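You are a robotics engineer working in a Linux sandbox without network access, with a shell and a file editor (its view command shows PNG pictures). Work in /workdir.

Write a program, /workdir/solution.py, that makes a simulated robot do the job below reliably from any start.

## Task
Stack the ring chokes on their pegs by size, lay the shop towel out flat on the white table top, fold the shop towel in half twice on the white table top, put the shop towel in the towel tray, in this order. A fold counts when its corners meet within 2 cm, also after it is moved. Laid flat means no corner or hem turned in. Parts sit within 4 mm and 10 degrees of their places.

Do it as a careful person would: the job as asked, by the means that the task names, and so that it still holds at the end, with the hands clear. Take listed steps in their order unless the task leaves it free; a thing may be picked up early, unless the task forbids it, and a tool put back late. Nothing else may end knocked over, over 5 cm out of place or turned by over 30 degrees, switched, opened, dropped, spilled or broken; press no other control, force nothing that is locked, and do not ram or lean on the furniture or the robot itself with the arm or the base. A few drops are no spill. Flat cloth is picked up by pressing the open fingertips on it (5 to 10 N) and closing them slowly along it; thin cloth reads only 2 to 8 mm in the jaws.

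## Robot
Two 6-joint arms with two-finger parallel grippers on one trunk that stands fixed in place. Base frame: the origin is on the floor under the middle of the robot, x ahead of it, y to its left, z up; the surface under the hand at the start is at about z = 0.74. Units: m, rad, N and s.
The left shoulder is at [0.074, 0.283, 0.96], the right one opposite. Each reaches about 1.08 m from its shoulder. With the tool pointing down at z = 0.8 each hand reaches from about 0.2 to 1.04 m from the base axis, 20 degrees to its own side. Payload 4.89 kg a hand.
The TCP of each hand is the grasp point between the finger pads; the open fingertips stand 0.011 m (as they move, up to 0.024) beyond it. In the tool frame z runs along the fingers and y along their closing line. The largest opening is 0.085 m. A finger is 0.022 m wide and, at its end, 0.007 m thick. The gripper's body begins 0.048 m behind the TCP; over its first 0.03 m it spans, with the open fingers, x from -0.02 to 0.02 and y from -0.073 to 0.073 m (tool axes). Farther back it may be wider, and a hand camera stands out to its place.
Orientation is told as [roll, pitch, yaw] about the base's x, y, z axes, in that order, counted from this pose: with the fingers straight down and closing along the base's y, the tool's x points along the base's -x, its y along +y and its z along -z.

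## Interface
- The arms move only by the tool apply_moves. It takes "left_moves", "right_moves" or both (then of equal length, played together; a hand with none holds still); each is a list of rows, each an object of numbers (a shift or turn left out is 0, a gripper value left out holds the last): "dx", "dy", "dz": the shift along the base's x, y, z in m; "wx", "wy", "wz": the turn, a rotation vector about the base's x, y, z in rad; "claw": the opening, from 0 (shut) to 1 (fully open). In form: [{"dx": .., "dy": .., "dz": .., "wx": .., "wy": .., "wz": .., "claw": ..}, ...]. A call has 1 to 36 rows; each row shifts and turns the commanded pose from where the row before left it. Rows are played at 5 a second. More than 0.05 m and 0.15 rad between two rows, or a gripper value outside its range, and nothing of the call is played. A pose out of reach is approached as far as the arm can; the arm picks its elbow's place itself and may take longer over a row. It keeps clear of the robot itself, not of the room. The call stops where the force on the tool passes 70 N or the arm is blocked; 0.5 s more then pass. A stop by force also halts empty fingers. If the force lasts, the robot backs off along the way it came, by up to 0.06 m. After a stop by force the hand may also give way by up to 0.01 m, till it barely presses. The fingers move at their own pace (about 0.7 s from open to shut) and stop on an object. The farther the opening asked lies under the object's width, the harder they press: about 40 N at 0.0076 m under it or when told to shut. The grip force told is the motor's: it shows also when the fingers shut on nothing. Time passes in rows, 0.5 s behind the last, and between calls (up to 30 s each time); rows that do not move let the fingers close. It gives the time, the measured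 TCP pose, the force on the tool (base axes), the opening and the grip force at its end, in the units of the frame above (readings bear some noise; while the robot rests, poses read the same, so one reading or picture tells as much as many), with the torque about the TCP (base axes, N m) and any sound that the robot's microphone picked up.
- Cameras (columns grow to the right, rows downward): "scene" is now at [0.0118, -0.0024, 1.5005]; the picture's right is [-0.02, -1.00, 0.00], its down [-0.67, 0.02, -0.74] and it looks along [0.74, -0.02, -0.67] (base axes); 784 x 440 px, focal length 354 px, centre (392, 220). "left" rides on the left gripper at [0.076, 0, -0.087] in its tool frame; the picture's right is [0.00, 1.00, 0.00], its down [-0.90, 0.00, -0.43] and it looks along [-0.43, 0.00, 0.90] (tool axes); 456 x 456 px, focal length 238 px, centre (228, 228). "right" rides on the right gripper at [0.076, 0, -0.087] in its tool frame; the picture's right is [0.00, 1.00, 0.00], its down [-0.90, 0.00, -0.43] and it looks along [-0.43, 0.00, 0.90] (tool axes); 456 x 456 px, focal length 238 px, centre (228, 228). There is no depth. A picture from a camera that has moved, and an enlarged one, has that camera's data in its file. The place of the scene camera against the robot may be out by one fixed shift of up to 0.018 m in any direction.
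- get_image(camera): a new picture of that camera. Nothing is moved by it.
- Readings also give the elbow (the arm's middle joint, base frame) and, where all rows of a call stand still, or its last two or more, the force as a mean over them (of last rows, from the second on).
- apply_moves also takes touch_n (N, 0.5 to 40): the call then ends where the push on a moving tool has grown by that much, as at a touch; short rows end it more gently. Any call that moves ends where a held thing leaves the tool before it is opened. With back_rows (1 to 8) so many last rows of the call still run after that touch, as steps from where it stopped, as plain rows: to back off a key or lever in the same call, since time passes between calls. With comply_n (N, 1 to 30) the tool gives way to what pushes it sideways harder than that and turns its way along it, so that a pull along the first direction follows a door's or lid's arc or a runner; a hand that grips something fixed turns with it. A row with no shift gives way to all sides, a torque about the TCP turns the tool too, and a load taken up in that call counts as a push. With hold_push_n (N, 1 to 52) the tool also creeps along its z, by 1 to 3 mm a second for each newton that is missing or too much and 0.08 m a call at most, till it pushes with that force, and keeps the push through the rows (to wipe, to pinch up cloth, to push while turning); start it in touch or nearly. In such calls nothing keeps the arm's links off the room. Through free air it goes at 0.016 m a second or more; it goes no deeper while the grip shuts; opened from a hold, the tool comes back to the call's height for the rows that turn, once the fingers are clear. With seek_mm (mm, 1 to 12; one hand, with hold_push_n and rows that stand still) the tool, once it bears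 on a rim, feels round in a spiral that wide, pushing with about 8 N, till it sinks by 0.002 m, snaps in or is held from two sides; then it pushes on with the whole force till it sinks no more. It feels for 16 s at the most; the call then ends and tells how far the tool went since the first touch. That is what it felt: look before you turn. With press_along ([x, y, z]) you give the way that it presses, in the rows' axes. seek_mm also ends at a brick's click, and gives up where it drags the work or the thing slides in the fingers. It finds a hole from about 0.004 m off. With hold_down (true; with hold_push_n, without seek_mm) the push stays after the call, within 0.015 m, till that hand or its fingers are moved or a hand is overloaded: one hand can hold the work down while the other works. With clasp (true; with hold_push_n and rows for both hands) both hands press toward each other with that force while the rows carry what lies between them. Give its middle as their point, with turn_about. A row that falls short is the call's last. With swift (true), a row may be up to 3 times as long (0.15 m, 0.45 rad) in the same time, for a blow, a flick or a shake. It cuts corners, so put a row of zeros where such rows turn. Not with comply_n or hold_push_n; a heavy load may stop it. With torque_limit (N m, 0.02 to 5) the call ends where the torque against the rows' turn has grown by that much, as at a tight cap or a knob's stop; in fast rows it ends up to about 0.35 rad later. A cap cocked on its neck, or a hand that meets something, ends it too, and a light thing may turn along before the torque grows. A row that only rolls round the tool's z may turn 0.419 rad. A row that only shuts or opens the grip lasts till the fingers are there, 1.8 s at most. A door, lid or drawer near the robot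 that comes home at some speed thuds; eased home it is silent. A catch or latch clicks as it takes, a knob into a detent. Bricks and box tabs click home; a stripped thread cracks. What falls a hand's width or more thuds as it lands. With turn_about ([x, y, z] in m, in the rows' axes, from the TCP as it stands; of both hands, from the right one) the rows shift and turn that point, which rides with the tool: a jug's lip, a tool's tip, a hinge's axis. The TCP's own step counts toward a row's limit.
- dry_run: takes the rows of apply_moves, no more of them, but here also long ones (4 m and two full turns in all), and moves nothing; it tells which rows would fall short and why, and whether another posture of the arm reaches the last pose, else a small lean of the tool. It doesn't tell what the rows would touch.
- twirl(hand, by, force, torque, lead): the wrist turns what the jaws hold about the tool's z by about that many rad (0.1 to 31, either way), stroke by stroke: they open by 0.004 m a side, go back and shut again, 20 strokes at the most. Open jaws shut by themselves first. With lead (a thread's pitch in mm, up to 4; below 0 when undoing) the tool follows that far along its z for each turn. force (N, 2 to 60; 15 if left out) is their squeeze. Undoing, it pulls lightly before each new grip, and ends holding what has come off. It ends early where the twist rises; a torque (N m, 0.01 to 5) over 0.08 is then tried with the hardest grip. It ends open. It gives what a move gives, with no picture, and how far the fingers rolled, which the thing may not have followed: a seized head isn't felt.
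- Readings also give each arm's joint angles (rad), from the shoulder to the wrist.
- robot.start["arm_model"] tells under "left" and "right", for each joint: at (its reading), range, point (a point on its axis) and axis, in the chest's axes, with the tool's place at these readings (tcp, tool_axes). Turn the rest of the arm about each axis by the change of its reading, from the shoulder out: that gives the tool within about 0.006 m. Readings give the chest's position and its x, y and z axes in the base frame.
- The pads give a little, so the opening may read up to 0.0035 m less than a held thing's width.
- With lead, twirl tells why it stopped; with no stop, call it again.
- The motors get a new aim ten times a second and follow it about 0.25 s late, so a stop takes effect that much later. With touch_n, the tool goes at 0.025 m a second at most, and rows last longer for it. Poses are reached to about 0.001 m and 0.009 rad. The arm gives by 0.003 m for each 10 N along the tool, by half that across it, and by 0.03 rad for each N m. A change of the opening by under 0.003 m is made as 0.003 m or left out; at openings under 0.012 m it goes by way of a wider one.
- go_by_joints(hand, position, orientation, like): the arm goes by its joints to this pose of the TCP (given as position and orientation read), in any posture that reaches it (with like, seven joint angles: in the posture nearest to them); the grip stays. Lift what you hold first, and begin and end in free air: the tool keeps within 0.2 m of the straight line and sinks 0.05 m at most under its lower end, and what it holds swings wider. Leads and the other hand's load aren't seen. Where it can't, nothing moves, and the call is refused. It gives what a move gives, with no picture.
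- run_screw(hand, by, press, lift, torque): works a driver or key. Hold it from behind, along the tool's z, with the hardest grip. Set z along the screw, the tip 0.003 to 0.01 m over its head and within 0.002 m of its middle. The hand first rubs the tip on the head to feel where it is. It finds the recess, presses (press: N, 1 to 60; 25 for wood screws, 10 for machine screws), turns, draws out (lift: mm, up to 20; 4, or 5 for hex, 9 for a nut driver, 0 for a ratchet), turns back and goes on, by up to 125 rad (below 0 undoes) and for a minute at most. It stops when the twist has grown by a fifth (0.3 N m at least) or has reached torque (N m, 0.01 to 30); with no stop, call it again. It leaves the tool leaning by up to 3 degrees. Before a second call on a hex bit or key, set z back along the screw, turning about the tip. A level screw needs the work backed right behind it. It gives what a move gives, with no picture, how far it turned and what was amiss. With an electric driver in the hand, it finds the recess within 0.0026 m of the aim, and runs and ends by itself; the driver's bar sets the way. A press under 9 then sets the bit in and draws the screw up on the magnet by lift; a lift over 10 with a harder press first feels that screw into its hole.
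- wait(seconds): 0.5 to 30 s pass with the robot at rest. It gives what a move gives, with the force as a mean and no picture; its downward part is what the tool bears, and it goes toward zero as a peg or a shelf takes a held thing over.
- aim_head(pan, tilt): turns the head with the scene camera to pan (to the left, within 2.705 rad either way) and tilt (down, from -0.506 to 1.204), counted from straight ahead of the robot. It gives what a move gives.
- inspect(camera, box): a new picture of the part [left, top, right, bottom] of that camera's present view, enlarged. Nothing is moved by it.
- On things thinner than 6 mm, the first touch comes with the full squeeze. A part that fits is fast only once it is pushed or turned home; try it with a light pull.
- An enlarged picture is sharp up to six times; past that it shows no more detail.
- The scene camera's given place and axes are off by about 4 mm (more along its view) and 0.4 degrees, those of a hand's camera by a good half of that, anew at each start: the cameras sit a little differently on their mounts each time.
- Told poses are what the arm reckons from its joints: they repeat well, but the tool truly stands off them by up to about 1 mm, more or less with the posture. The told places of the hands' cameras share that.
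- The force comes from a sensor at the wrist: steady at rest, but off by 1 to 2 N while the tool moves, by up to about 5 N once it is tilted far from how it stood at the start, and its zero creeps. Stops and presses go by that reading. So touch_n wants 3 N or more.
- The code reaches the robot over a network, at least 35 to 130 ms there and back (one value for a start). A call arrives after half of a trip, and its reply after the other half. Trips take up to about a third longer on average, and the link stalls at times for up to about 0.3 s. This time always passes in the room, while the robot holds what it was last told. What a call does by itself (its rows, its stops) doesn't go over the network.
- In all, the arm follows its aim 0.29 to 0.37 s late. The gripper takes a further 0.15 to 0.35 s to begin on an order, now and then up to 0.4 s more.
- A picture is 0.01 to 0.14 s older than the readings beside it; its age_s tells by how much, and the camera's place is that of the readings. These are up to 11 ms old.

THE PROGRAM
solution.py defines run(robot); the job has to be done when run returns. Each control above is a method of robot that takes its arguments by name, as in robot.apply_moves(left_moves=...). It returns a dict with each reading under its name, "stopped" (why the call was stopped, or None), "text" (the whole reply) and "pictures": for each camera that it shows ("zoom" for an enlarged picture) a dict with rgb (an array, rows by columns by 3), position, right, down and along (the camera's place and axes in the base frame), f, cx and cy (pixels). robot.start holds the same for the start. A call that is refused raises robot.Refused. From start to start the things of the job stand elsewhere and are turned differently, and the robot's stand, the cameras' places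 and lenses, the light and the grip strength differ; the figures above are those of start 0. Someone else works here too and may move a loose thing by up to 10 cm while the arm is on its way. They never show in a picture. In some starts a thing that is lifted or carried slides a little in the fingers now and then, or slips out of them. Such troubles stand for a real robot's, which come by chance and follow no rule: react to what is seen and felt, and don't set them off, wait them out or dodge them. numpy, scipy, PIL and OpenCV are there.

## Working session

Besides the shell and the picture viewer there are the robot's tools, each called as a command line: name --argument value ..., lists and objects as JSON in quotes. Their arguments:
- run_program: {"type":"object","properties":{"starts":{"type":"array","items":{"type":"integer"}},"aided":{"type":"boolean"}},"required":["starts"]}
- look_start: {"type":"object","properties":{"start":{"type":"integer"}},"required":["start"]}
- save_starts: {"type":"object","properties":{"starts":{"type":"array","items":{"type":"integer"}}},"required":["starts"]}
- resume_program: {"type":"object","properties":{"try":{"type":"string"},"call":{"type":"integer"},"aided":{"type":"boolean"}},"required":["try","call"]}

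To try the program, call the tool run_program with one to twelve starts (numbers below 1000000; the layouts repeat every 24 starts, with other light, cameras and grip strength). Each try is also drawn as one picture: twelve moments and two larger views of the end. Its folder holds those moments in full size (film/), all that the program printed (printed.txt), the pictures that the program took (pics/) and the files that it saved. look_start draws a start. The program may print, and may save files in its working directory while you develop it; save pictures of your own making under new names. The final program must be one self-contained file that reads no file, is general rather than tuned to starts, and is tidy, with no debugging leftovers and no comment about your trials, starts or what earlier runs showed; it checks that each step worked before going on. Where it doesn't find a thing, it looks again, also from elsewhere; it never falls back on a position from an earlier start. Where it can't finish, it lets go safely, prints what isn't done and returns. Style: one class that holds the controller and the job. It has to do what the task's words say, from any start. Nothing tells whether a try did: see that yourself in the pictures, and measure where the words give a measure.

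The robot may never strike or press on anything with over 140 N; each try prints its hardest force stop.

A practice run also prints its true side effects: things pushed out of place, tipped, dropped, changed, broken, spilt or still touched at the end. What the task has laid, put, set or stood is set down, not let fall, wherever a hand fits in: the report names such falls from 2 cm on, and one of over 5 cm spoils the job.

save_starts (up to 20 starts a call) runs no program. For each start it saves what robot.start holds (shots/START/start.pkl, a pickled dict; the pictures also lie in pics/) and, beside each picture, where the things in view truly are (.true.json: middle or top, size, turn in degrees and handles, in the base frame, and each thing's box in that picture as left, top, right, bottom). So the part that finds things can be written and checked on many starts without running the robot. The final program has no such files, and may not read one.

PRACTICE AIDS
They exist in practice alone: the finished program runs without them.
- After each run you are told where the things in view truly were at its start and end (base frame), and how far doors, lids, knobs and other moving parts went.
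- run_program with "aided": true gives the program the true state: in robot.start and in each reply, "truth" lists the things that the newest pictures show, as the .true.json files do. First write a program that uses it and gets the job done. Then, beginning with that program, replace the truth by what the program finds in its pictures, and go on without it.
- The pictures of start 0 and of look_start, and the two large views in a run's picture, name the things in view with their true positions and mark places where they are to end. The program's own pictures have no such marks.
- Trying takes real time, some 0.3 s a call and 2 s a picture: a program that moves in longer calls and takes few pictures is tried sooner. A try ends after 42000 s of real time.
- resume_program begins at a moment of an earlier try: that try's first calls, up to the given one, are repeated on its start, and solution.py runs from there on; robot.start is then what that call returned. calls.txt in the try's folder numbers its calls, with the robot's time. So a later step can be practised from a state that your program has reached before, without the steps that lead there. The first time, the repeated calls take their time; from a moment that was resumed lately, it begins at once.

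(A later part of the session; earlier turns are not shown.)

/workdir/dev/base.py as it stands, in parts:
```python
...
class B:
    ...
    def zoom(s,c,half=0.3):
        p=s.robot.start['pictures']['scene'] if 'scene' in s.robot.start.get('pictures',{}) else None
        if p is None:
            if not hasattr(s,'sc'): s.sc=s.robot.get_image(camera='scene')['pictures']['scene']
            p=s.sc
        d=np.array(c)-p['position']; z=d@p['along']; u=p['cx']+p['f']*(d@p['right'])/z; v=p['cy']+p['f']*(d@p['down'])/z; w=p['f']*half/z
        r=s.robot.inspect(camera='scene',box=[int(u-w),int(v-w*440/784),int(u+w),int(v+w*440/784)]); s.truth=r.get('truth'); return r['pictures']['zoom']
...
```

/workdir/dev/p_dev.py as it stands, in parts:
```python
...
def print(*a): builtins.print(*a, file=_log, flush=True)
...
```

```bash
cd /workdir; for s in 42 43 44 45 46 47; do echo "=== $s"; sed -n '/^RINGS/,$p' runs/025_start$s/log.txt | grep -v -E '^  (press|slid|ends|taut|tray|felt|laid|within)' | cut -c1-200 | grep -v "^{" | awk '!/^  folded/ || !seen[$0]++' ; done
```

```text
=== 42
RINGS t302 n177  738 open 0.46 maxgap 415 [[669,-40,741],[735,-266,741],[1055,-192,741],[998,17,741]]
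  shape [ -97. -118. -114. -120.] 0.471 [9. 1. 1. 2.] 32 open 0.46 true-seen [[-9,-23,0],[-4,-2,0],[-19,7,0],[-16,-13,0]]
  take t344 n201 l:w2.3 [594,60,750] lean0.96 r:w1.7 [593,-151,749] lean0.95 open 0.48 maxgap 410 [[580,54,759],[580,-173,758],[912,-186,741],[915,-34,741]]
  shape [  55. -106.   75. -102.] 0.945 [ 5.  3.  4. 10.] 18 open 0.93 true-seen [[6,-32,2],[-2,2,0],[-3,0,0],[2,-30,3]]
  shape [ -7. -34.   5. -34.] 0.951 [ 2.  2.  6. 12.] 16 open 0.92 true-seen [[1,1,0],[-1,1,0],[-34,-4,3],[-52,-13,4]]
  take t434 n241 l:w1.7 [593,62,748] lean0.96 r:w1.7 [594,-243,749] lean0.96 open 0.92 maxgap 535 [[972,-288,744],[582,-262,757],[587,83,753],[952,60,745]]
  shape [ 2. 10.  4.  4.] 1.036 [2. 2. 2. 2.] 14 open 1.0 true-seen [[-2,0,3],[-2,1,0],[-10,1,5],[-4,0,0]]
FLAT t461 n253  1818 open 1.0 maxgap 590 [[593,-259,741],[1053,-247,746],[1056,107,741],[595,93,744]]
  take t498 n273 l:w2.0 [594,71,749] lean0.95 r:w2.0 [594,-237,748] lean0.95 open 1.0 maxgap 584 [[583,-258,755],[1036,-238,746],[1032,116,741],[582,90,757]]
  plan [ 998.   86. 1022. -225.  580.   91.  576. -257. 1047. -239. 1035.  116.   -1.]
  over t504 n277 l:w2.0 [997,86,766] lean0.33 r:w2.0 [1021,-225,766] lean0.23 open 0.51 maxgap 362 [[1018,-246,776],[1036,-238,746],[1032,116,741],[993,105,779]]
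  folded [ 14. -15.   9.   0.] 1.035 [6. 5. 6. 2.] 12 t512 n281  open 0.52 maxgap 361 [[1044,-245,743],[1037,-239,741],[1032,116,741],[1022,109,743]]
  folded [-8. 10. -2. 24.] 1.053 [6. 4. 2. 2.] 13 t534 n291  open 0.52 maxgap 361 [[606,-150,743],[613,-143,741],[967,-133,741],[960,-124,743]]
  take t558 n304 l:w0.0 [593,56,749] lean0.95 r:w2.3 [594,-130,749] lean0.95 open 0.52 maxgap 357 [[581,-147,758],[589,-143,751],[938,-153,741],[931,-143,743]]
  draw back 0.029
  take t606 n327 l:w1.7 [594,57,748] lean0.95 r:w2.9 [593,-131,749] lean0.95 open 0.51 maxgap 359 [[579,-148,759],[587,-144,752],[938,-147,741],[931,-137,743]]
  draw back 0.031
  take t653 n350 l:w2.0 [594,57,748] lean0.95 r:w2.3 [593,-129,749] lean0.95 open 0.52 maxgap 358 [[580,-146,759],[588,-144,752],[938,-150,741],[930,-141,743]]
  plan [ 914.   58.  911. -132.  590.   77.  578. -149.  938. -151.  955.   78.   -1.]
  over t657 n354 l:w2.0 [914,57,765] lean0.02 r:w2.3 [911,-133,765] lean0.01 open 0.27 maxgap 28 [[911,-150,779],[910,-148,771],[938,-150,741],[931,-141,743]]
  folded [   2. -176.   -5. -183.] 0.509 [8. 2. 2. 4.] 16 t666 n358  open 0.27 maxgap 17 [[945,-150,742],[932,-147,745],[938,-150,741],[930,-141,742]]
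  folded [ 1. -2. -5. -8.] 1.01 [8. 1. 2. 4.] 16 t666 n359  open 0.27 maxgap 17 [[945,-150,742],[932,-147,745],[938,-150,741],[930,-141,742]]
FOLDED t666 n359  3064 open 0.27 maxgap 17 [[945,-150,742],[932,-147,745],[938,-150,741],[930,-141,742]]
  folded [ 0. -2. -5. -7.] 1.01 [8. 2. 2. 4.] 16 t666 n361  open 0.27 maxgap 17 [[945,-150,742],[932,-147,745],[938,-150,741],[930,-141,742]]
  take t726 n385 l:w3.5 [594,145,749] lean0.95 r:w8.1 [593,-32,749] lean0.95 open 0.26 maxgap 17 [[740,-47,742],[724,-45,745],[734,-46,741],[726,-37,742]]
  hang t736 n389 l:w3.2 [913,-136,965] lean0.64 r:w4.1 [914,-316,963] lean0.54 open 0.07 maxgap 26 [[915,-326,816],[939,-326,845],[913,-328,820],[917,-312,820]]
  in t742 n393 l:w3.2 [754,-137,765] lean0.40 r:w4.1 [755,-316,765] lean0.41 open 0.21 maxgap 23 [[868,-338,746],[846,-335,748],[854,-335,745],[863,-320,746]]
  folded [ 0. -2. -7.  0.] 1.042 [4. 0. 2. 7.] 13 t750 n401  open 0.27 maxgap 22 [[868,-337,745],[847,-335,748],[854,-335,745],[863,-320,746]]
The job is done.
END t767 n407  3841 open 0.27 maxgap 22 [[869,-669,745],[848,-667,748],[854,-667,745],[864,-652,746]]
=== 43
RINGS t372 n199  997 open 0.45 maxgap 415 [[626,-67,741],[718,-283,741],[1028,-172,741],[947,30,741]]
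  shape [ -99. -126. -119. -128.] 0.456 [8. 2. 1. 1.] 31 open 0.45 true-seen [[-5,-29,0],[1,-9,0],[-7,3,0],[-5,-12,0]]
  take t427 n228 l:w2.4 [592,51,750] lean0.96 r:w1.6 [593,-156,749] lean0.95 open 0.48 maxgap 410 [[579,46,759],[592,-187,758],[917,-186,741],[917,-28,741]]
  shape [  34. -111.   68. -105.] 0.896 [ 6.  3.  2. 12.] 22 open 0.91 true-seen [[15,-51,2],[0,-6,0],[7,-5,1],[7,-29,5]]
  shape [ -9. -41.   5. -62.] 0.913 [3. 1. 5. 8.] 17 open 0.91 true-seen [[1,0,0],[0,-6,0],[-22,-8,5],[-57,-23,6]]
  take t518 n267 l:w1.9 [593,63,749] lean0.95 r:w1.6 [593,-236,749] lean0.95 open 0.91 maxgap 535 [[972,-290,746],[578,-261,759],[587,81,753],[917,52,747]]
  shape [-4.  5. -1. -9.] 0.994 [1. 6. 0. 3.] 15 open 1.0 true-seen [[-4,-2,4],[2,-6,0],[-1,-3,7],[5,1,0]]
  draw back 0.016
  shape [-3.  3. -6. -7.] 0.99 [0. 2. 0. 3.] 14 open 1.0 true-seen [[-3,-1,4],[1,-6,0],[-1,-3,7],[6,1,0]]
FLAT t561 n286  2205 open 1.0 maxgap 589 [[608,-266,741],[1067,-249,748],[1070,100,741],[610,87,745]]
  take t585 n299 l:w1.9 [593,67,749] lean0.95 r:w1.6 [592,-238,748] lean0.95 open 1.0 maxgap 586 [[584,-265,751],[1038,-242,748],[1034,111,741],[582,84,757]]
  plan [ 997.   84. 1018. -225.  579.   88.  580. -257. 1040. -239. 1028.  111.   -1.]
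  over t591 n303 l:w1.9 [996,84,765] lean0.33 r:w1.6 [1018,-224,766] lean0.24 open 0.52 maxgap 363 [[1018,-252,774],[1038,-242,748],[1034,111,741],[992,101,778]]
  folded [  7. -14.   4.  -6.] 0.993 [5. 7. 3. 2.] 11 t599 n307  open 0.52 maxgap 361 [[1042,-250,747],[1039,-242,745],[1034,111,741],[1022,103,743]]
  folded [-9.  1. -5. 11.] 1.009 [3. 3. 2. 1.] 15 t621 n317  open 0.52 maxgap 363 [[605,-148,747],[613,-146,745],[968,-135,741],[958,-124,743]]
  take t646 n330 l:w2.4 [593,60,749] lean0.95 r:w2.4 [593,-121,749] lean0.96 open 0.51 maxgap 360 [[578,-145,761],[586,-144,754],[938,-142,741],[929,-130,743]]
  plan [ 906.   66.  906. -119.  584.   79.  579. -141.  933. -136.  947.   88.   -1.]
  over t651 n334 l:w2.4 [906,65,765] lean0.00 r:w2.4 [907,-119,764] lean0.00 open 0.26 maxgap 32 [[907,-143,783],[906,-142,774],[938,-142,741],[929,-130,743]]
  folded [   2. -182.   -3. -183.] 0.495 [7. 4. 3. 1.] 17 t659 n338  open 0.27 maxgap 16 [[939,-143,743],[924,-142,744],[938,-142,741],[929,-130,743]]
  folded [ 2. -7. -4. -7.] 0.981 [7. 4. 2. 1.] 18 t659 n339  open 0.27 maxgap 16 [[939,-143,743],[924,-142,744],[938,-142,741],[929,-130,743]]
FOLDED t659 n339  2859 open 0.27 maxgap 16 [[939,-143,743],[924,-142,744],[938,-142,741],[929,-130,743]]
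  folded [ 0. -8. -4. -7.] 0.98 [7. 4. 2. 0.] 18 t659 n341  open 0.27 maxgap 16 [[939,-143,743],[924,-142,744],[938,-142,741],[929,-130,743]]
  take t721 n365 l:w8.4 [593,151,748] lean0.95 r:w8.1 [593,-30,749] lean0.95 open 0.24 maxgap 16 [[731,-49,743],[715,-48,744],[730,-48,741],[721,-36,743]]
  hang t731 n369 l:w8.1 [907,-120,958] lean0.54 r:w6.5 [908,-302,959] lean0.55 open 0.08 maxgap 22 [[919,-323,823],[921,-315,840],[901,-320,821],[920,-308,831]]
  in t737 n373 l:w8.1 [752,-120,765] lean0.41 r:w6.5 [753,-304,764] lean0.41 open 0.2 maxgap 23 [[870,-328,745],[861,-321,748],[857,-325,745],[854,-311,747]]
  folded [  3. -10.  -4. -14.] 0.996 [5. 3. 1. 9.] 14 t745 n381  open 0.27 maxgap 23 [[871,-328,745],[861,-322,748],[858,-325,745],[855,-312,747]]
The job is done.
END t762 n387  3735 open 0.26 maxgap 23 [[871,-654,745],[862,-648,748],[858,-652,745],[855,-638,747]]
=== 44
RINGS t362 n201  964 open 0.45 maxgap 414 [[689,-19,741],[731,-250,741],[1058,-207,741],[1021,5,741]]
  shape [ -99. -125. -117. -126.] 0.456 [8. 0. 1. 1.] 34 open 0.45 true-seen [[-11,-25,0],[-1,-6,0],[-7,8,0],[-12,-11,0]]
  take t417 n232 l:w2.3 [593,50,749] lean0.95 r:w2.1 [593,-154,748] lean0.95 open 0.47 maxgap 412 [[580,49,759],[581,-180,756],[914,-193,741],[915,-39,741]]
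  shape [  39. -112.   69. -104.] 0.907 [ 6.  3.  5. 11.] 20 open 0.91 true-seen [[16,-47,3],[1,-2,0],[6,-1,0],[7,-27,3]]
  shape [-10. -42.   6. -63.] 0.924 [ 2.  5.  6. 12.] 17 open 0.92 true-seen [[0,0,0],[0,-2,0],[-24,-5,3],[-53,-20,8]]
  take t494 n265 l:w2.1 [594,63,749] lean0.95 r:w2.1 [594,-238,749] lean0.95 open 0.91 maxgap 536 [[973,-292,744],[585,-262,753],[589,82,752],[924,52,748]]
  shape [-2.  2. -1. -6.] 1.003 [1. 3. 1. 3.] 14 open 1.0 true-seen [[-3,0,5],[-1,-2,0],[-3,1,7],[3,3,0]]
  draw back 0.016
  shape [-1.  2. -5. -6.] 1.0 [2. 3. 1. 2.] 14 open 1.0 true-seen [[-4,0,5],[0,-3,0],[-2,1,7],[3,2,0]]
FLAT t536 n284  2077 open 1.0 maxgap 589 [[606,-268,741],[1064,-250,748],[1068,97,741],[609,85,746]]
  take t559 n297 l:w2.1 [594,64,748] lean0.95 r:w2.1 [593,-242,748] lean0.95 open 1.0 maxgap 584 [[585,-267,754],[1035,-244,748],[1033,107,741],[582,82,757]]
  plan [ 998.   78. 1017. -232.  579.   84.  578. -262. 1038. -245. 1031.  105.   -0.]
  over t565 n301 l:w2.1 [997,79,765] lean0.33 r:w2.1 [1017,-232,765] lean0.24 open 0.52 maxgap 364 [[1015,-257,774],[1036,-244,748],[1033,107,741],[993,97,779]]
  folded [  9. -15.   6.  -6.] 1.002 [6. 7. 5. 2.] 11 t573 n305  open 0.52 maxgap 363 [[1041,-256,745],[1037,-245,743],[1033,107,741],[1024,97,743]]
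  folded [-7.  6. -5. 10.] 1.017 [5. 3. 2. 2.] 14 t594 n315  open 0.51 maxgap 364 [[607,-149,745],[618,-145,743],[971,-135,741],[960,-126,743]]
  take t619 n328 l:w2.7 [593,52,749] lean0.95 r:w2.7 [593,-126,748] lean0.95 open 0.51 maxgap 362 [[577,-147,760],[587,-145,751],[939,-140,741],[928,-131,743]]
  plan [ 904.   63.  908. -119.  579.   73.  580. -146.  937. -136.  946.   88.   -0.]
  over t624 n332 l:w2.7 [904,63,765] lean0.00 r:w2.3 [908,-119,765] lean0.01 open 0.26 maxgap 31 [[909,-140,785],[907,-138,773],[938,-140,741],[928,-131,743]]
  folded [  -2. -183.   -8. -170.] 0.505 [8. 4. 3. 1.] 19 t632 n336  open 0.27 maxgap 19 [[944,-139,742],[928,-137,746],[938,-140,741],[927,-131,742]]
  folded [  1. -11.  -8.   1.] 1.001 [7. 3. 5. 1.] 20 t632 n337  open 0.27 maxgap 19 [[944,-139,742],[928,-137,746],[938,-140,741],[927,-131,742]]
FOLDED t632 n337  2684 open 0.27 maxgap 19 [[944,-139,742],[928,-137,746],[938,-140,741],[927,-131,742]]
  folded [-1. -7. -9.  4.] 1.001 [7. 3. 3. 2.] 19 t632 n339  open 0.27 maxgap 19 [[944,-139,742],[928,-137,746],[938,-140,741],[927,-131,742]]
  take t692 n363 l:w4.8 [593,158,749] lean0.96 r:w12.8 [593,-24,749] lean0.95 open 0.26 maxgap 18 [[739,-43,742],[721,-40,745],[734,-43,741],[723,-34,742]]
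  draw back 0.057
  take t741 n386 l:w4.4 [593,157,748] lean0.95 r:w4.4 [594,-24,748] lean0.95 open 0.25 maxgap 19 [[741,-43,741],[723,-41,746],[731,-44,741],[724,-34,742]]
  hang t750 n390 l:w4.0 [910,-124,964] lean0.58 r:w4.0 [912,-308,963] lean0.54 open 0.07 maxgap 21 [[915,-325,818],[926,-323,842],[906,-329,825],[915,-316,831]]
  in t756 n394 l:w4.0 [754,-125,765] lean0.41 r:w4.0 [753,-309,765] lean0.41 open 0.2 maxgap 24 [[868,-328,745],[861,-327,747],[844,-328,745],[851,-317,745]]
  folded [ -1. -30. -11. -12.] 0.928 [4. 7. 4. 5.] 13 t764 n402  open 0.24 maxgap 24 [[868,-328,745],[861,-327,747],[844,-329,745],[851,-317,745]]
The job is done.
END t781 n408  3812 open 0.24 maxgap 24 [[870,-652,745],[862,-650,747],[846,-653,745],[853,-641,745]]
=== 45
RINGS t333 n170  903 open 0.46 maxgap 415 [[613,-3,741],[662,-239,741],[983,-192,741],[946,24,741]]
  shape [ -91. -122. -115. -124.] 0.466 [9. 1. 1. 2.] 33 open 0.46 true-seen [[-12,-25,0],[-2,-4,0],[-16,4,0],[-13,-13,0]]
  take t375 n192 l:w2.5 [592,60,749] lean0.95 r:w1.9 [593,-152,747] lean0.95 open 0.47 maxgap 412 [[579,53,760],[587,-181,756],[918,-182,741],[916,-26,741]]
  shape [  52. -107.   70. -104.] 0.933 [ 6.  3.  4. 10.] 19 open 0.92 true-seen [[8,-37,2],[-3,-1,0],[-2,-2,0],[3,-31,3]]
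  shape [ -3. -34.   5. -40.] 0.944 [2. 1. 6. 4.] 16 open 0.94 true-seen [[0,0,0],[-4,-1,0],[-33,-5,4],[-53,-12,2]]
  take t467 n232 l:w1.9 [592,68,748] lean0.96 r:w1.9 [593,-239,748] lean0.95 open 0.93 maxgap 537 [[968,-290,744],[576,-259,760],[586,88,753],[947,60,743]]
  shape [ 1.  7.  1. -2.] 1.021 [1. 2. 2. 2.] 13 open 1.0 true-seen [[-3,0,4],[-4,-1,0],[-11,-1,6],[-1,0,0]]
FLAT t493 n244  2033 open 1.0 maxgap 589 [[613,-283,741],[1070,-247,747],[1056,105,741],[598,70,745]]
  take t519 n257 l:w1.9 [593,59,748] lean0.96 r:w1.9 [594,-247,747] lean0.95 open 1.0 maxgap 584 [[581,-272,756],[1034,-258,747],[1035,96,741],[586,77,755]]
  plan [1000.   71. 1019. -239.  579.   79.  577. -268. 1044. -257. 1035.   97.   -1.]
  over t525 n261 l:w1.9 [1000,71,765] lean0.36 r:w1.9 [1019,-238,765] lean0.24 open 0.52 maxgap 360 [[1016,-263,778],[1034,-258,747],[1035,96,741],[998,89,774]]
  folded [ 8. -3.  7. -2.] 1.021 [7. 4. 4. 1.] 13 t533 n265  open 0.52 maxgap 359 [[1044,-263,747],[1035,-259,744],[1035,96,741],[1026,90,743]]
  folded [-6.  4. -4. 20.] 1.04 [6. 4. 2. 2.] 13 t555 n275  open 0.52 maxgap 360 [[605,-144,747],[610,-136,744],[965,-134,741],[959,-125,743]]
  take t594 n295 l:w2.8 [593,64,748] lean0.95 r:w2.8 [593,-122,748] lean0.95 open 0.51 maxgap 356 [[574,-140,762],[580,-134,756],[930,-151,741],[925,-142,743]]
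  plan [ 908.   63.  905. -128.  589.   83.  578. -142.  933. -146.  955.   79.   -1.]
  over t599 n299 l:w2.5 [907,63,765] lean0.00 r:w2.8 [904,-128,765] lean0.01 open 0.26 maxgap 30 [[905,-145,787],[904,-139,781],[931,-151,741],[925,-142,743]]
  folded [  -1. -179.   -9. -182.] 0.507 [5. 0. 8. 6.] 18 t608 n303  open 0.26 maxgap 15 [[940,-145,741],[931,-139,745],[930,-151,741],[925,-142,743]]
  folded [-2. -3. -9. -7.] 1.005 [5. 0. 7. 6.] 19 t608 n304  open 0.26 maxgap 15 [[940,-145,741],[931,-139,745],[930,-151,741],[925,-142,743]]
FOLDED t608 n304  2769 open 0.26 maxgap 15 [[940,-145,741],[931,-139,745],[930,-151,741],[925,-142,743]]
  folded [-2. -4. -9. -7.] 1.006 [5. 0. 8. 6.] 19 t608 n306  open 0.26 maxgap 15 [[940,-145,741],[931,-139,745],[930,-151,741],[925,-142,743]]
  take t669 n330 l:w3.7 [593,148,748] lean0.96 r:w5.9 [593,-31,749] lean0.95 open 0.25 maxgap 12 [[738,-41,744],[727,-36,746],[733,-45,741],[727,-36,743]]
  hang t679 n334 l:w3.7 [915,-134,965] lean0.63 r:w4.3 [914,-317,963] lean0.54 open 0.08 maxgap 18 [[916,-321,821],[922,-316,837],[913,-332,821],[916,-320,827]]
  in t685 n338 l:w3.7 [754,-134,764] lean0.40 r:w4.3 [754,-316,763] lean0.41 open 0.21 maxgap 27 [[862,-327,745],[875,-323,755],[850,-334,745],[857,-319,745]]
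  folded [-3. -4. -5. -5.] 1.025 [11.  0. 15.  8.] 10 t693 n346  open 0.25 maxgap 27 [[865,-328,745],[875,-324,758],[850,-334,745],[856,-320,745]]
The job is done.
END t710 n352  3664 open 0.25 maxgap 31 [[880,-652,745],[876,-648,758],[850,-658,745],[857,-643,745]]
=== 46
RINGS t293 n171  714 open 0.46 maxgap 415 [[631,-90,741],[757,-288,741],[1044,-128,741],[931,58,741]]
  shape [ -95. -121. -112. -125.] 0.474 [9. 3. 1. 2.] 32 open 0.46 true-seen [[0,-25,0],[-2,-1,0],[-16,5,0],[-5,-13,0]]
  take t348 n200 l:w2.4 [593,57,748] lean0.96 r:w1.9 [593,-156,749] lean0.96 open 0.46 maxgap 405 [[577,55,760],[587,-178,753],[921,-158,741],[915,-11,741]]
  shape [  43. -109.   74.  -99.] 0.93 [ 6.  2.  5. 12.] 21 open 0.92 true-seen [[17,-48,2],[-2,3,0],[-2,0,0],[4,-30,5]]
  shape [ -4. -33.  12. -59.] 0.943 [ 2.  2.  5. 11.] 18 open 0.91 true-seen [[1,0,0],[-2,2,0],[-31,-4,5],[-57,-23,7]]
  take t424 n232 l:w1.9 [592,62,748] lean0.95 r:w1.6 [593,-243,748] lean0.95 open 0.91 maxgap 538 [[975,-287,746],[580,-262,758],[585,83,754],[923,57,748]]
  shape [ 2.  8.  5. -1.] 1.028 [1. 2. 2. 2.] 15 open 1.0 true-seen [[-2,0,4],[1,1,0],[-5,0,3],[-1,-1,0]]
  draw back 0.015
  shape [4. 5. 2. 0.] 1.026 [0. 3. 1. 2.] 14 open 1.0 true-seen [[-1,0,4],[-2,3,0],[-5,1,3],[0,0,0]]
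FLAT t466 n251  1842 open 1.0 maxgap 590 [[608,-262,741],[1069,-245,744],[1068,107,741],[608,91,745]]
  take t490 n264 l:w1.9 [593,68,748] lean0.95 r:w1.6 [593,-241,748] lean0.95 open 1.0 maxgap 584 [[583,-262,755],[1037,-249,744],[1037,106,741],[584,87,755]]
  plan [ 999.   79. 1018. -234.  579.   89.  576. -261. 1041. -250. 1037.  107.   -1.]
  over t496 n268 l:w1.9 [999,79,765] lean0.36 r:w1.6 [1017,-234,764] lean0.24 open 0.52 maxgap 362 [[1015,-255,775],[1037,-249,744],[1037,106,741],[995,97,777]]
  folded [ 14. -12.   9.  -2.] 1.029 [6. 5. 5. 2.] 12 t504 n272  open 0.53 maxgap 361 [[1040,-255,744],[1037,-249,742],[1037,106,741],[1024,100,743]]
  folded [-3.  9. -1. 21.] 1.052 [4. 4. 2. 1.] 14 t526 n282  open 0.51 maxgap 361 [[605,-138,744],[611,-136,742],[966,-134,741],[960,-123,743]]
  take t551 n295 l:w2.4 [592,69,749] lean0.95 r:w2.7 [593,-116,748] lean0.95 open 0.52 maxgap 358 [[581,-135,756],[587,-134,751],[939,-132,741],[932,-121,743]]
  plan [ 909.   75.  909. -114.  583.   89.  579. -136.  938. -132.  955.   96.   -1.]
  over t556 n299 l:w2.4 [909,74,765] lean0.00 r:w2.7 [908,-115,766] lean0.00 open 0.26 maxgap 32 [[908,-134,778],[907,-132,773],[939,-132,741],[932,-121,743]]
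  folded [   3. -174.    1. -176.] 0.514 [8. 3. 2. 2.] 19 t564 n303  open 0.27 maxgap 16 [[943,-133,743],[932,-132,745],[939,-132,741],[932,-121,743]]
  folded [ 2. -1.  1. -4.] 1.016 [9. 3. 2. 2.] 18 t564 n304  open 0.27 maxgap 16 [[943,-133,743],[932,-132,745],[939,-132,741],[932,-121,743]]
FOLDED t564 n304  2434 open 0.27 maxgap 16 [[943,-133,743],[932,-132,745],[939,-132,741],[932,-121,743]]
  folded [ 2.  0.  2. -4.] 1.016 [9. 3. 1. 2.] 17 t564 n306  open 0.27 maxgap 16 [[943,-133,743],[932,-132,745],[939,-132,741],[932,-121,743]]
  take t624 n330 l:w4.1 [593,150,748] lean0.95 r:w9.2 [592,-34,748] lean0.95 open 0.26 maxgap 17 [[742,-42,742],[728,-42,744],[739,-41,741],[731,-29,743]]
  draw back 0.063
  take t672 n353 l:w4.1 [593,149,749] lean0.96 r:w8.1 [593,-34,749] lean0.95 open 0.26 maxgap 17 [[744,-44,742],[727,-44,744],[740,-43,741],[733,-32,743]]
  hang t682 n357 l:w3.5 [917,-133,966] lean0.64 r:w8.1 [916,-320,967] lean0.55 open 0.1 maxgap 146 [[906,-190,745],[913,-321,835],[907,-323,813],[892,-178,759]]
  in t688 n361 l:w3.5 [756,-135,764] lean0.40 r:w8.1 [755,-320,764] lean0.40 open 0.24 maxgap 153 [[927,-190,745],[888,-323,745],[869,-319,745],[873,-171,745]]
  folded [ 5.  2. -7. 10.] 1.134 [2. 8. 0. 7.] 16 t696 n369  open 0.29 maxgap 149 [[927,-189,745],[887,-319,745],[869,-319,745],[873,-171,745]]
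The job is done.
END t713 n375  3573 open 0.29 maxgap 150 [[927,-515,745],[889,-644,745],[869,-648,745],[873,-498,745]]
=== 47
RINGS t322 n187  834 open 0.43 maxgap 417 [[603,-7,741],[714,-220,741],[1012,-89,742],[947,26,741]]
  shape [ -90. -115. -185. -103.] 0.453 [ 8.  0.  1. inf] 30 open 0.43 true-seen [[-3,-23,0],[-1,2,0],[-21,1,1],[-13,-33,0]]
  take t363 n209 l:w2.8 [594,82,749] lean0.95 r:w1.9 [593,-139,749] lean0.96 open 0.47 maxgap 397 [[582,77,757],[589,-156,751],[923,-126,741],[920,16,741]]
  shape [  57. -103.   75. -100.] 0.952 [ 6.  2.  4. 11.] 22 open 0.93 true-seen [[8,-31,2],[-1,4,0],[-5,4,1],[2,-27,4]]
  shape [ -2. -30.   9. -34.] 0.963 [ 2.  1.  5. 13.] 17 open 0.93 true-seen [[2,2,0],[-1,3,0],[-35,-2,4],[-49,-11,2]]
  take t453 n249 l:w1.9 [593,108,749] lean0.95 r:w1.5 [593,-200,749] lean0.95 open 0.93 maxgap 540 [[974,-246,745],[580,-217,758],[586,130,753],[954,106,743]]
  shape [-0. 11.  5. 10.] 1.04 [0. 4. 1. 2.] 15 open 1.0 true-seen [[4,4,2],[0,2,0],[-9,2,4],[-4,1,0]]
  draw back 0.017
  shape [3. 8. 2. 5.] 1.037 [0. 5. 2. 0.] 14 open 1.0 true-seen [[0,1,2],[-3,2,0],[-10,2,4],[-4,0,0]]
FLAT t496 n268  1941 open 1.0 maxgap 590 [[609,-216,741],[1069,-200,745],[1071,151,741],[611,138,743]]
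  take t520 n281 l:w1.9 [593,115,748] lean0.95 r:w1.5 [593,-196,748] lean0.95 open 1.0 maxgap 586 [[584,-215,754],[1039,-197,745],[1036,158,741],[586,133,753]]
  plan [1002.  130. 1023. -184.  578.  135.  580. -217. 1048. -199. 1040.  157.   -0.]
  over t525 n285 l:w1.9 [1001,130,765] lean0.26 r:w1.5 [1023,-185,766] lean0.30 open 0.53 maxgap 361 [[1019,-203,777],[1039,-197,745],[1036,158,741],[999,148,773]]
  folded [13. -6.  9. -1.] 1.036 [7. 0. 5. 2.] 9 t534 n289  open 0.53 maxgap 360 [[1049,-202,743],[1039,-197,741],[1036,158,741],[1028,151,743]]
  folded [-5. 12. -1. 24.] 1.054 [4. 4. 1. 2.] 13 t556 n299  open 0.51 maxgap 361 [[608,-131,743],[614,-122,741],[969,-119,741],[962,-111,743]]
  take t581 n312 l:w2.8 [593,73,749] lean0.96 r:w2.8 [593,-113,749] lean0.95 open 0.52 maxgap 357 [[576,-127,761],[582,-119,756],[933,-133,741],[926,-125,743]]
  plan [ 910.   75.  910. -115.  588.   93.  579. -132.  939. -133.  960.   94.   -0.]
  over t586 n316 l:w2.8 [909,75,765] lean0.00 r:w2.8 [911,-115,765] lean0.01 open 0.27 maxgap 26 [[911,-128,785],[910,-121,778],[933,-133,741],[926,-125,743]]
  folded [  -3. -176.   -5. -166.] 0.528 [5. 1. 6. 6.] 19 t594 n320  open 0.27 maxgap 19 [[945,-129,741],[933,-123,745],[933,-133,741],[926,-125,743]]
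  folded [-2. -2. -6.  7.] 1.047 [6. 1. 6. 6.] 19 t594 n321  open 0.27 maxgap 19 [[945,-129,741],[933,-123,745],[933,-133,741],[926,-125,743]]
FOLDED t594 n321  2523 open 0.27 maxgap 19 [[945,-129,741],[933,-123,745],[933,-133,741],[926,-125,743]]
  folded [-2. -2. -7.  8.] 1.048 [6. 1. 6. 6.] 19 t594 n323  open 0.27 maxgap 19 [[945,-129,741],[933,-123,745],[933,-133,741],[926,-125,743]]
  take t654 n347 l:w3.7 [593,158,749] lean0.96 r:w9.6 [593,-23,749] lean0.95 open 0.26 maxgap 19 [[743,-37,741],[730,-31,745],[732,-40,741],[725,-32,743]]
  draw back 0.059
  take t703 n370 l:w3.7 [593,160,749] lean0.95 r:w4.0 [593,-25,749] lean0.95 open 0.26 maxgap 18 [[742,-41,741],[726,-36,746],[732,-44,741],[725,-35,743]]
  hang t713 n374 l:w3.7 [920,-131,969] lean0.67 r:w4.0 [920,-317,967] lean0.55 open 0.08 maxgap 25 [[926,-329,817],[934,-324,838],[911,-333,824],[926,-322,827]]
  in t719 n378 l:w3.7 [756,-131,765] lean0.40 r:w4.0 [756,-318,766] lean0.41 open 0.22 maxgap 32 [[886,-334,745],[869,-330,748],[854,-337,745],[860,-325,746]]
  folded [  1.  -9.  -8. -13.] 0.986 [3. 4. 4. 4.] 13 t727 n386  open 0.26 maxgap 31 [[886,-334,745],[869,-331,748],[855,-338,745],[860,-326,746]]
The job is done.
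END t743 n392  3697 open 0.26 maxgap 31 [[886,-613,745],[870,-610,748],[855,-617,745],[860,-605,746]]
```

```bash
cd /workdir; cat dev/sc.py; echo ----; cat dev/seq.py; echo ----; cat dev/hc.py; ls runs/025_start37/pics | tail -24; ls runs/025_start34/pics | grep -c png
```

```text
# sc.py out run starts first n H : scene zooms only, from the towel stage on; one row block per start
import sys,glob,cv2,json,numpy as np
out,run=sys.argv[1:3]; a,b=[int(v) for v in sys.argv[4].split(':')]; H=int(sys.argv[5]); n=int(sys.argv[6]); W=int(H*1.3); T=[]
for s in sys.argv[3].split(','):
    F=[f for f in sorted(glob.glob(f'runs/{run}_start{s}/pics/*zoom.png'),key=lambda f:int(f.split('/')[-1].split('_')[0])) if json.load(open(f[:-4]+'.json'))['position'][2]>1.4]
    f=[json.load(open(x[:-4]+'.json'))['f'] for x in F]
    k=next(i for i in range(2,len(F)) if f[i]>f[1]*1.3 and f[i-1]<f[1]*1.3 and (i>3 or True) and all(v>f[1]*1.3 for v in f[i:i+2]))+1
    F=F[k:]
    for i in range(a,b):
        if not -len(F)<=i<len(F): continue
        im=cv2.imread(F[i]); h,w=im.shape[:2]
        if w>h*1.3: c=int((w-h*1.3)/2); im=im[:,c:w-c]
        im=cv2.resize(im,(W,H),interpolation=cv2.INTER_AREA); im=np.clip(im*(190/np.percentile(im,90)),0,255).astype(np.uint8)
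        cv2.putText(im,f'{s}:{i}',(4,16),0,.5,(255,0,0),1); T.append(im)
    while len(T)%n: T.append(np.zeros((H,W,3),np.uint8))
cv2.imwrite(out,np.vstack([np.hstack(T[i:i+n]) for i in range(0,len(T),n)]))
----
# seq.py out run start first last H ncols : grid of zoom pictures
import sys,glob,cv2,numpy as np
out,run,s=sys.argv[1:4]; F=sorted(glob.glob(f'runs/{run}_start{s}/pics/*zoom.png'))
I=[]
for p in sys.argv[4].split(','):
    if ':' in p: a,b=p.split(':'); I+=list(range(int(a),int(b) if b else len(F)))
    else: I.append(int(p))
H=int(sys.argv[5]); n=int(sys.argv[6]); W=int(H*1.3); T=[]
for i in I:
    if i>=len(F): continue
    im=cv2.imread(F[i]); h,w=im.shape[:2]
    if w>h*1.3: c=int((w-h*1.3)/2); im=im[:,c:w-c]
    k=H/h; im=cv2.resize(im,(min(W,int(im.shape[1]*k)),H),interpolation=cv2.INTER_AREA); im=np.clip(im*1.4,0,255).astype(np.uint8)
    im=np.pad(im,((0,0),(0,W-im.shape[1]),(0,0))); cv2.putText(im,f'{s}:{i}',(4,16),0,.5,(0,255,255),1); T.append(im)
while len(T)%n: T.append(np.zeros_like(T[0]))
cv2.imwrite(out,np.vstack([np.hstack(T[i:i+n]) for i in range(0,len(T),n)]))
----
# hc.py out rundir H first : hand-camera zooms, left on the upper row, right on the lower
import sys,glob,cv2,json,numpy as np
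out,run,H=sys.argv[1],sys.argv[2],int(sys.argv[3]); a,b=[int(v) if v else None for v in sys.argv[4].split(':')]; R=[]
for run in run.split(','):
  F=[f for f in sorted(glob.glob(f'runs/{run}/pics/*zoom.png'),key=lambda f:int(f.split('/')[-1].split('_')[0])) if json.load(open(f[:-4]+'.json'))['position'][2]<1.4]
  F=F[a:b]
  for k in (0,1):
    T=[]
    for f in F[k::2]:
        im=cv2.resize(cv2.imread(f),(H,H),interpolation=cv2.INTER_AREA); im=np.clip(im*(200/np.percentile(im,92)),0,255).astype(np.uint8)
        cv2.putText(im,run[-7:]+'LR'[k]+f.split('/')[-1][:3],(4,16),0,.45,(255,0,0),1); T.append(im)
    R.append(np.hstack(T))
W=max(r.shape[1] for r in R); cv2.imwrite(out,np.vstack([np.pad(r,((0,0),(0,W-r.shape[1]),(0,0))) for r in R]))
466_zoom.json
466_zoom.png
468_zoom.json
468_zoom.png
469_zoom.json
469_zoom.png
470_zoom.json
470_zoom.png
474_zoom.json
474_zoom.png
475_zoom.json
475_zoom.png
476_zoom.json
476_zoom.png
477_zoom.json
477_zoom.png
478_zoom.json
478_zoom.png
479_zoom.json
479_zoom.png
484_zoom.json
484_zoom.png
485_zoom.json
485_zoom.png
92
```

```bash
cd /workdir; python3 dev/sc.py /tmp/a.png 025 37,44,45,47 -10:-3 215 7; python3 dev/sc.py /tmp/b.png 025 34 0:18 240 6
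```

```text
(no output)
```

View /tmp/a.png

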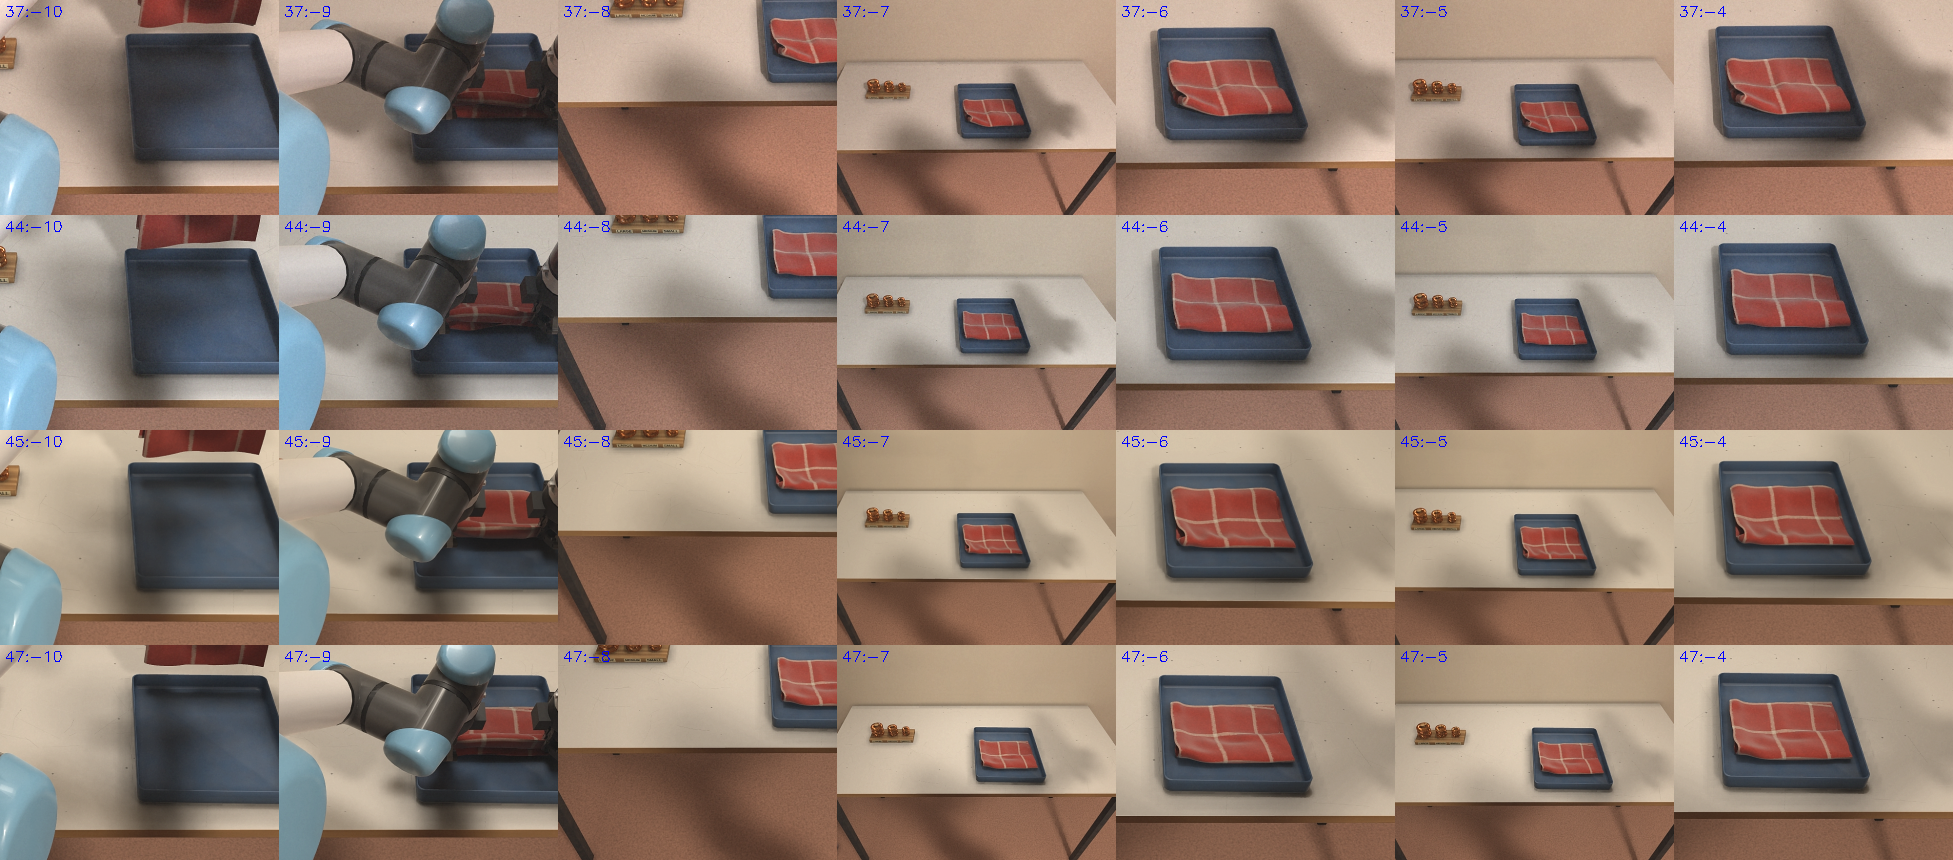

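View /tmp/b.png

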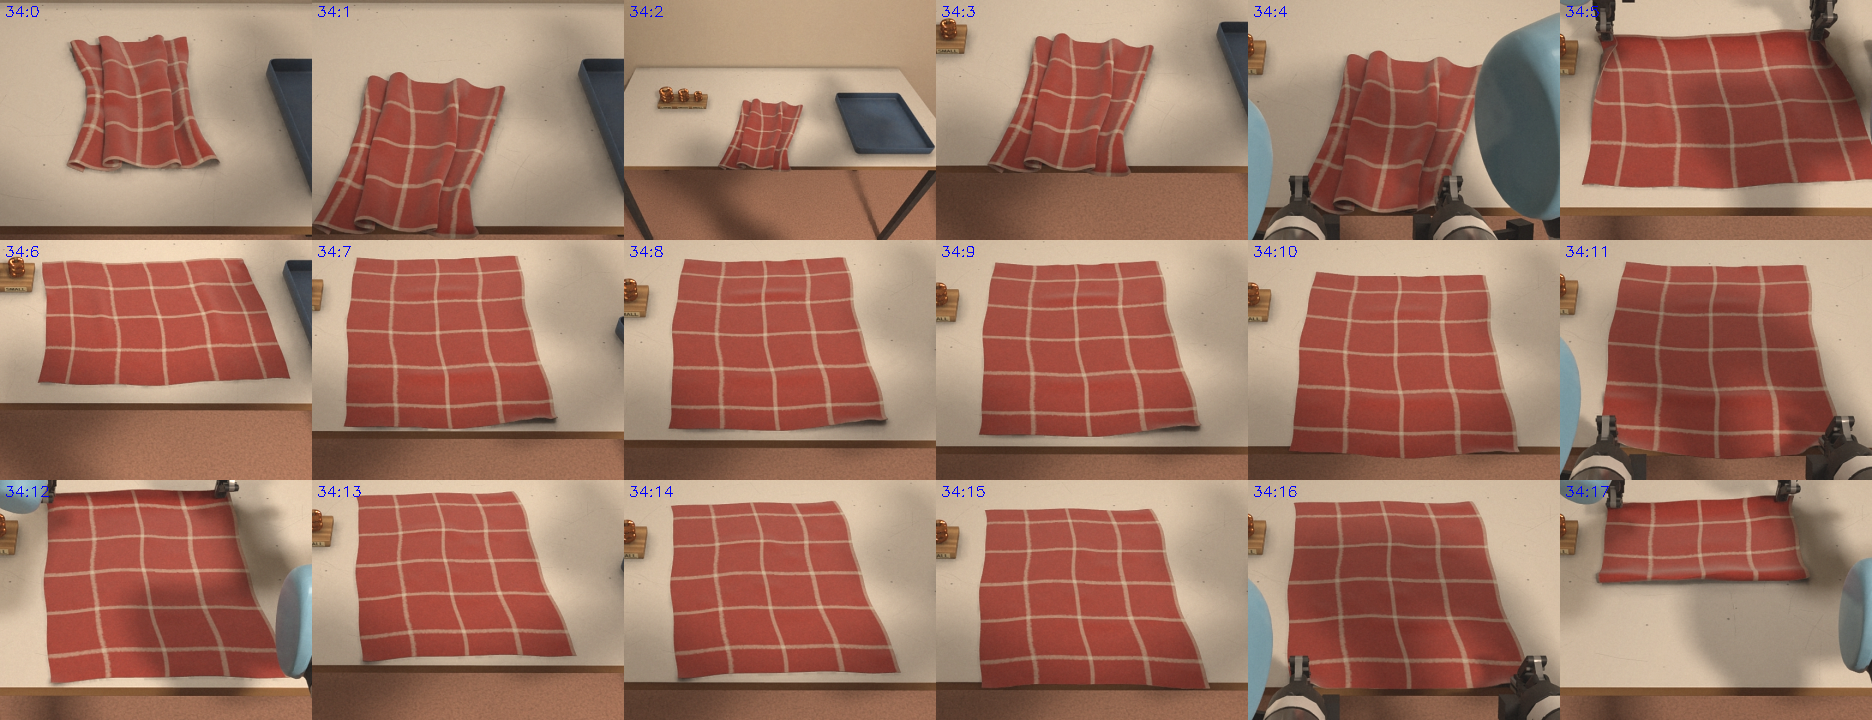

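```bash
cd /workdir; cat > dev/crop.py <<'EOF'
# crop.py out H ncols spec... ; spec = rundir:picnumber:x,y,z:half  -> crop round a world point
import sys,cv2,json,numpy as np
out,H,n=sys.argv[1],int(sys.argv[2]),int(sys.argv[3]); T=[]
for sp in sys.argv[4:]:
    r,k,p,h=sp.split(':'); f=f'runs/{r}/pics/{int(k):03d}_zoom'; J=json.load(open(f+'.json')); im=cv2.imread(f+'.png')
    P=np.array([float(v) for v in p.split(',')])-J['position']; l=np.array([P@J['right'],P@J['down'],P@J['along']])
    c=np.array([J['cx'],J['cy']])+J['f']*l[:2]/l[2]; s=float(h)*J['f']/l[2]
    M=np.array([[H/2/s,0,H/2-c[0]*H/2/s],[0,H/2/s,H/2-c[1]*H/2/s]]); g=200/np.percentile(im,90)
    im=np.clip(cv2.warpAffine(im,M,(H,H),flags=cv2.INTER_CUBIC)*g,0,255).astype(np.uint8); cv2.putText(im,r[-2:]+':'+k,(4,16),0,.5,(255,0,0),1); T.append(im)
while len(T)%n: T.append(np.zeros_like(T[0]))
cv2.imwrite(out,np.vstack([np.hstack(T[i:i+n]) for i in range(0,len(T),n)]))
EOF
cat > dev/lp.py <<'EOF'
import sys,glob,json
for f in sorted(glob.glob(f'runs/{sys.argv[1]}/pics/*zoom.json'),key=lambda f:int(f.split('/')[-1].split('_')[0])):
    J=json.load(open(f)); k=int(f.split('/')[-1].split('_')[0])
    if k>=int(sys.argv[2]): print(k,'S' if J['position'][2]>1.4 else 'H',round(J['f']),end=' | ')
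print()
EOF
python3 dev/lp.py 025_start38 240; python3 dev/lp.py 025_start36 260;  python3 dev/sc.py /tmp/a.png 025 36,38 12:24 250 6
```

```text
240 S 1179 | 245 S 974 | 253 S 1075 | 254 S 1090 | 261 S 1090 | 267 S 1179 | 275 S 1179 | 280 S 1042 | 281 S 1104 | 288 S 1104 | 294 S 1179 | 296 H 342 | 297 H 317 | 298 S 1179 | 302 S 1072 | 303 S 1208 | 311 S 1208 | 312 S 511 | 313 S 1050 | 314 S 1037 | 322 S 1037 | 329 S 994 | 335 S 1179 | 337 H 303 | 338 H 297 | 339 S 1179 | 343 S 994 | 344 S 1133 | 345 S 572 | 346 S 1137 | 354 S 572 | 358 S 572 | 359 S 1137 | 366 S 902 | 372 S 1179 | 376 S 1179 | 378 H 364 | 379 H 358 | 380 S 1179 | 384 S 835 | 385 S 511 | 386 S 1044 | 387 S 572 | 388 S 1042 | 389 S 572 | 394 S 572 | 395 S 1282 | 
264 S 1085 | 265 S 1102 | 273 S 1102 | 280 S 1065 | 286 S 1211 | 295 S 1211 | 299 S 1065 | 306 S 1113 | 307 S 1135 | 315 S 1135 | 320 S 1211 | 323 H 336 | 324 H 317 | 325 S 1211 | 329 S 1094 | 330 S 1224 | 338 S 1224 | 339 S 517 | 340 S 1070 | 341 S 1054 | 348 S 1054 | 353 S 1211 | 356 H 298 | 357 H 298 | 358 S 1211 | 362 S 1020 | 363 S 1156 | 364 S 578 | 365 S 1160 | 372 S 578 | 377 S 578 | 378 S 1160 | 385 S 922 | 391 S 1211 | 395 S 1211 | 397 H 359 | 398 H 359 | 399 S 1211 | 403 S 858 | 404 S 517 | 405 S 1030 | 406 S 578 | 407 S 1022 | 408 S 578 | 413 S 578 | 414 S 1304 | 
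```

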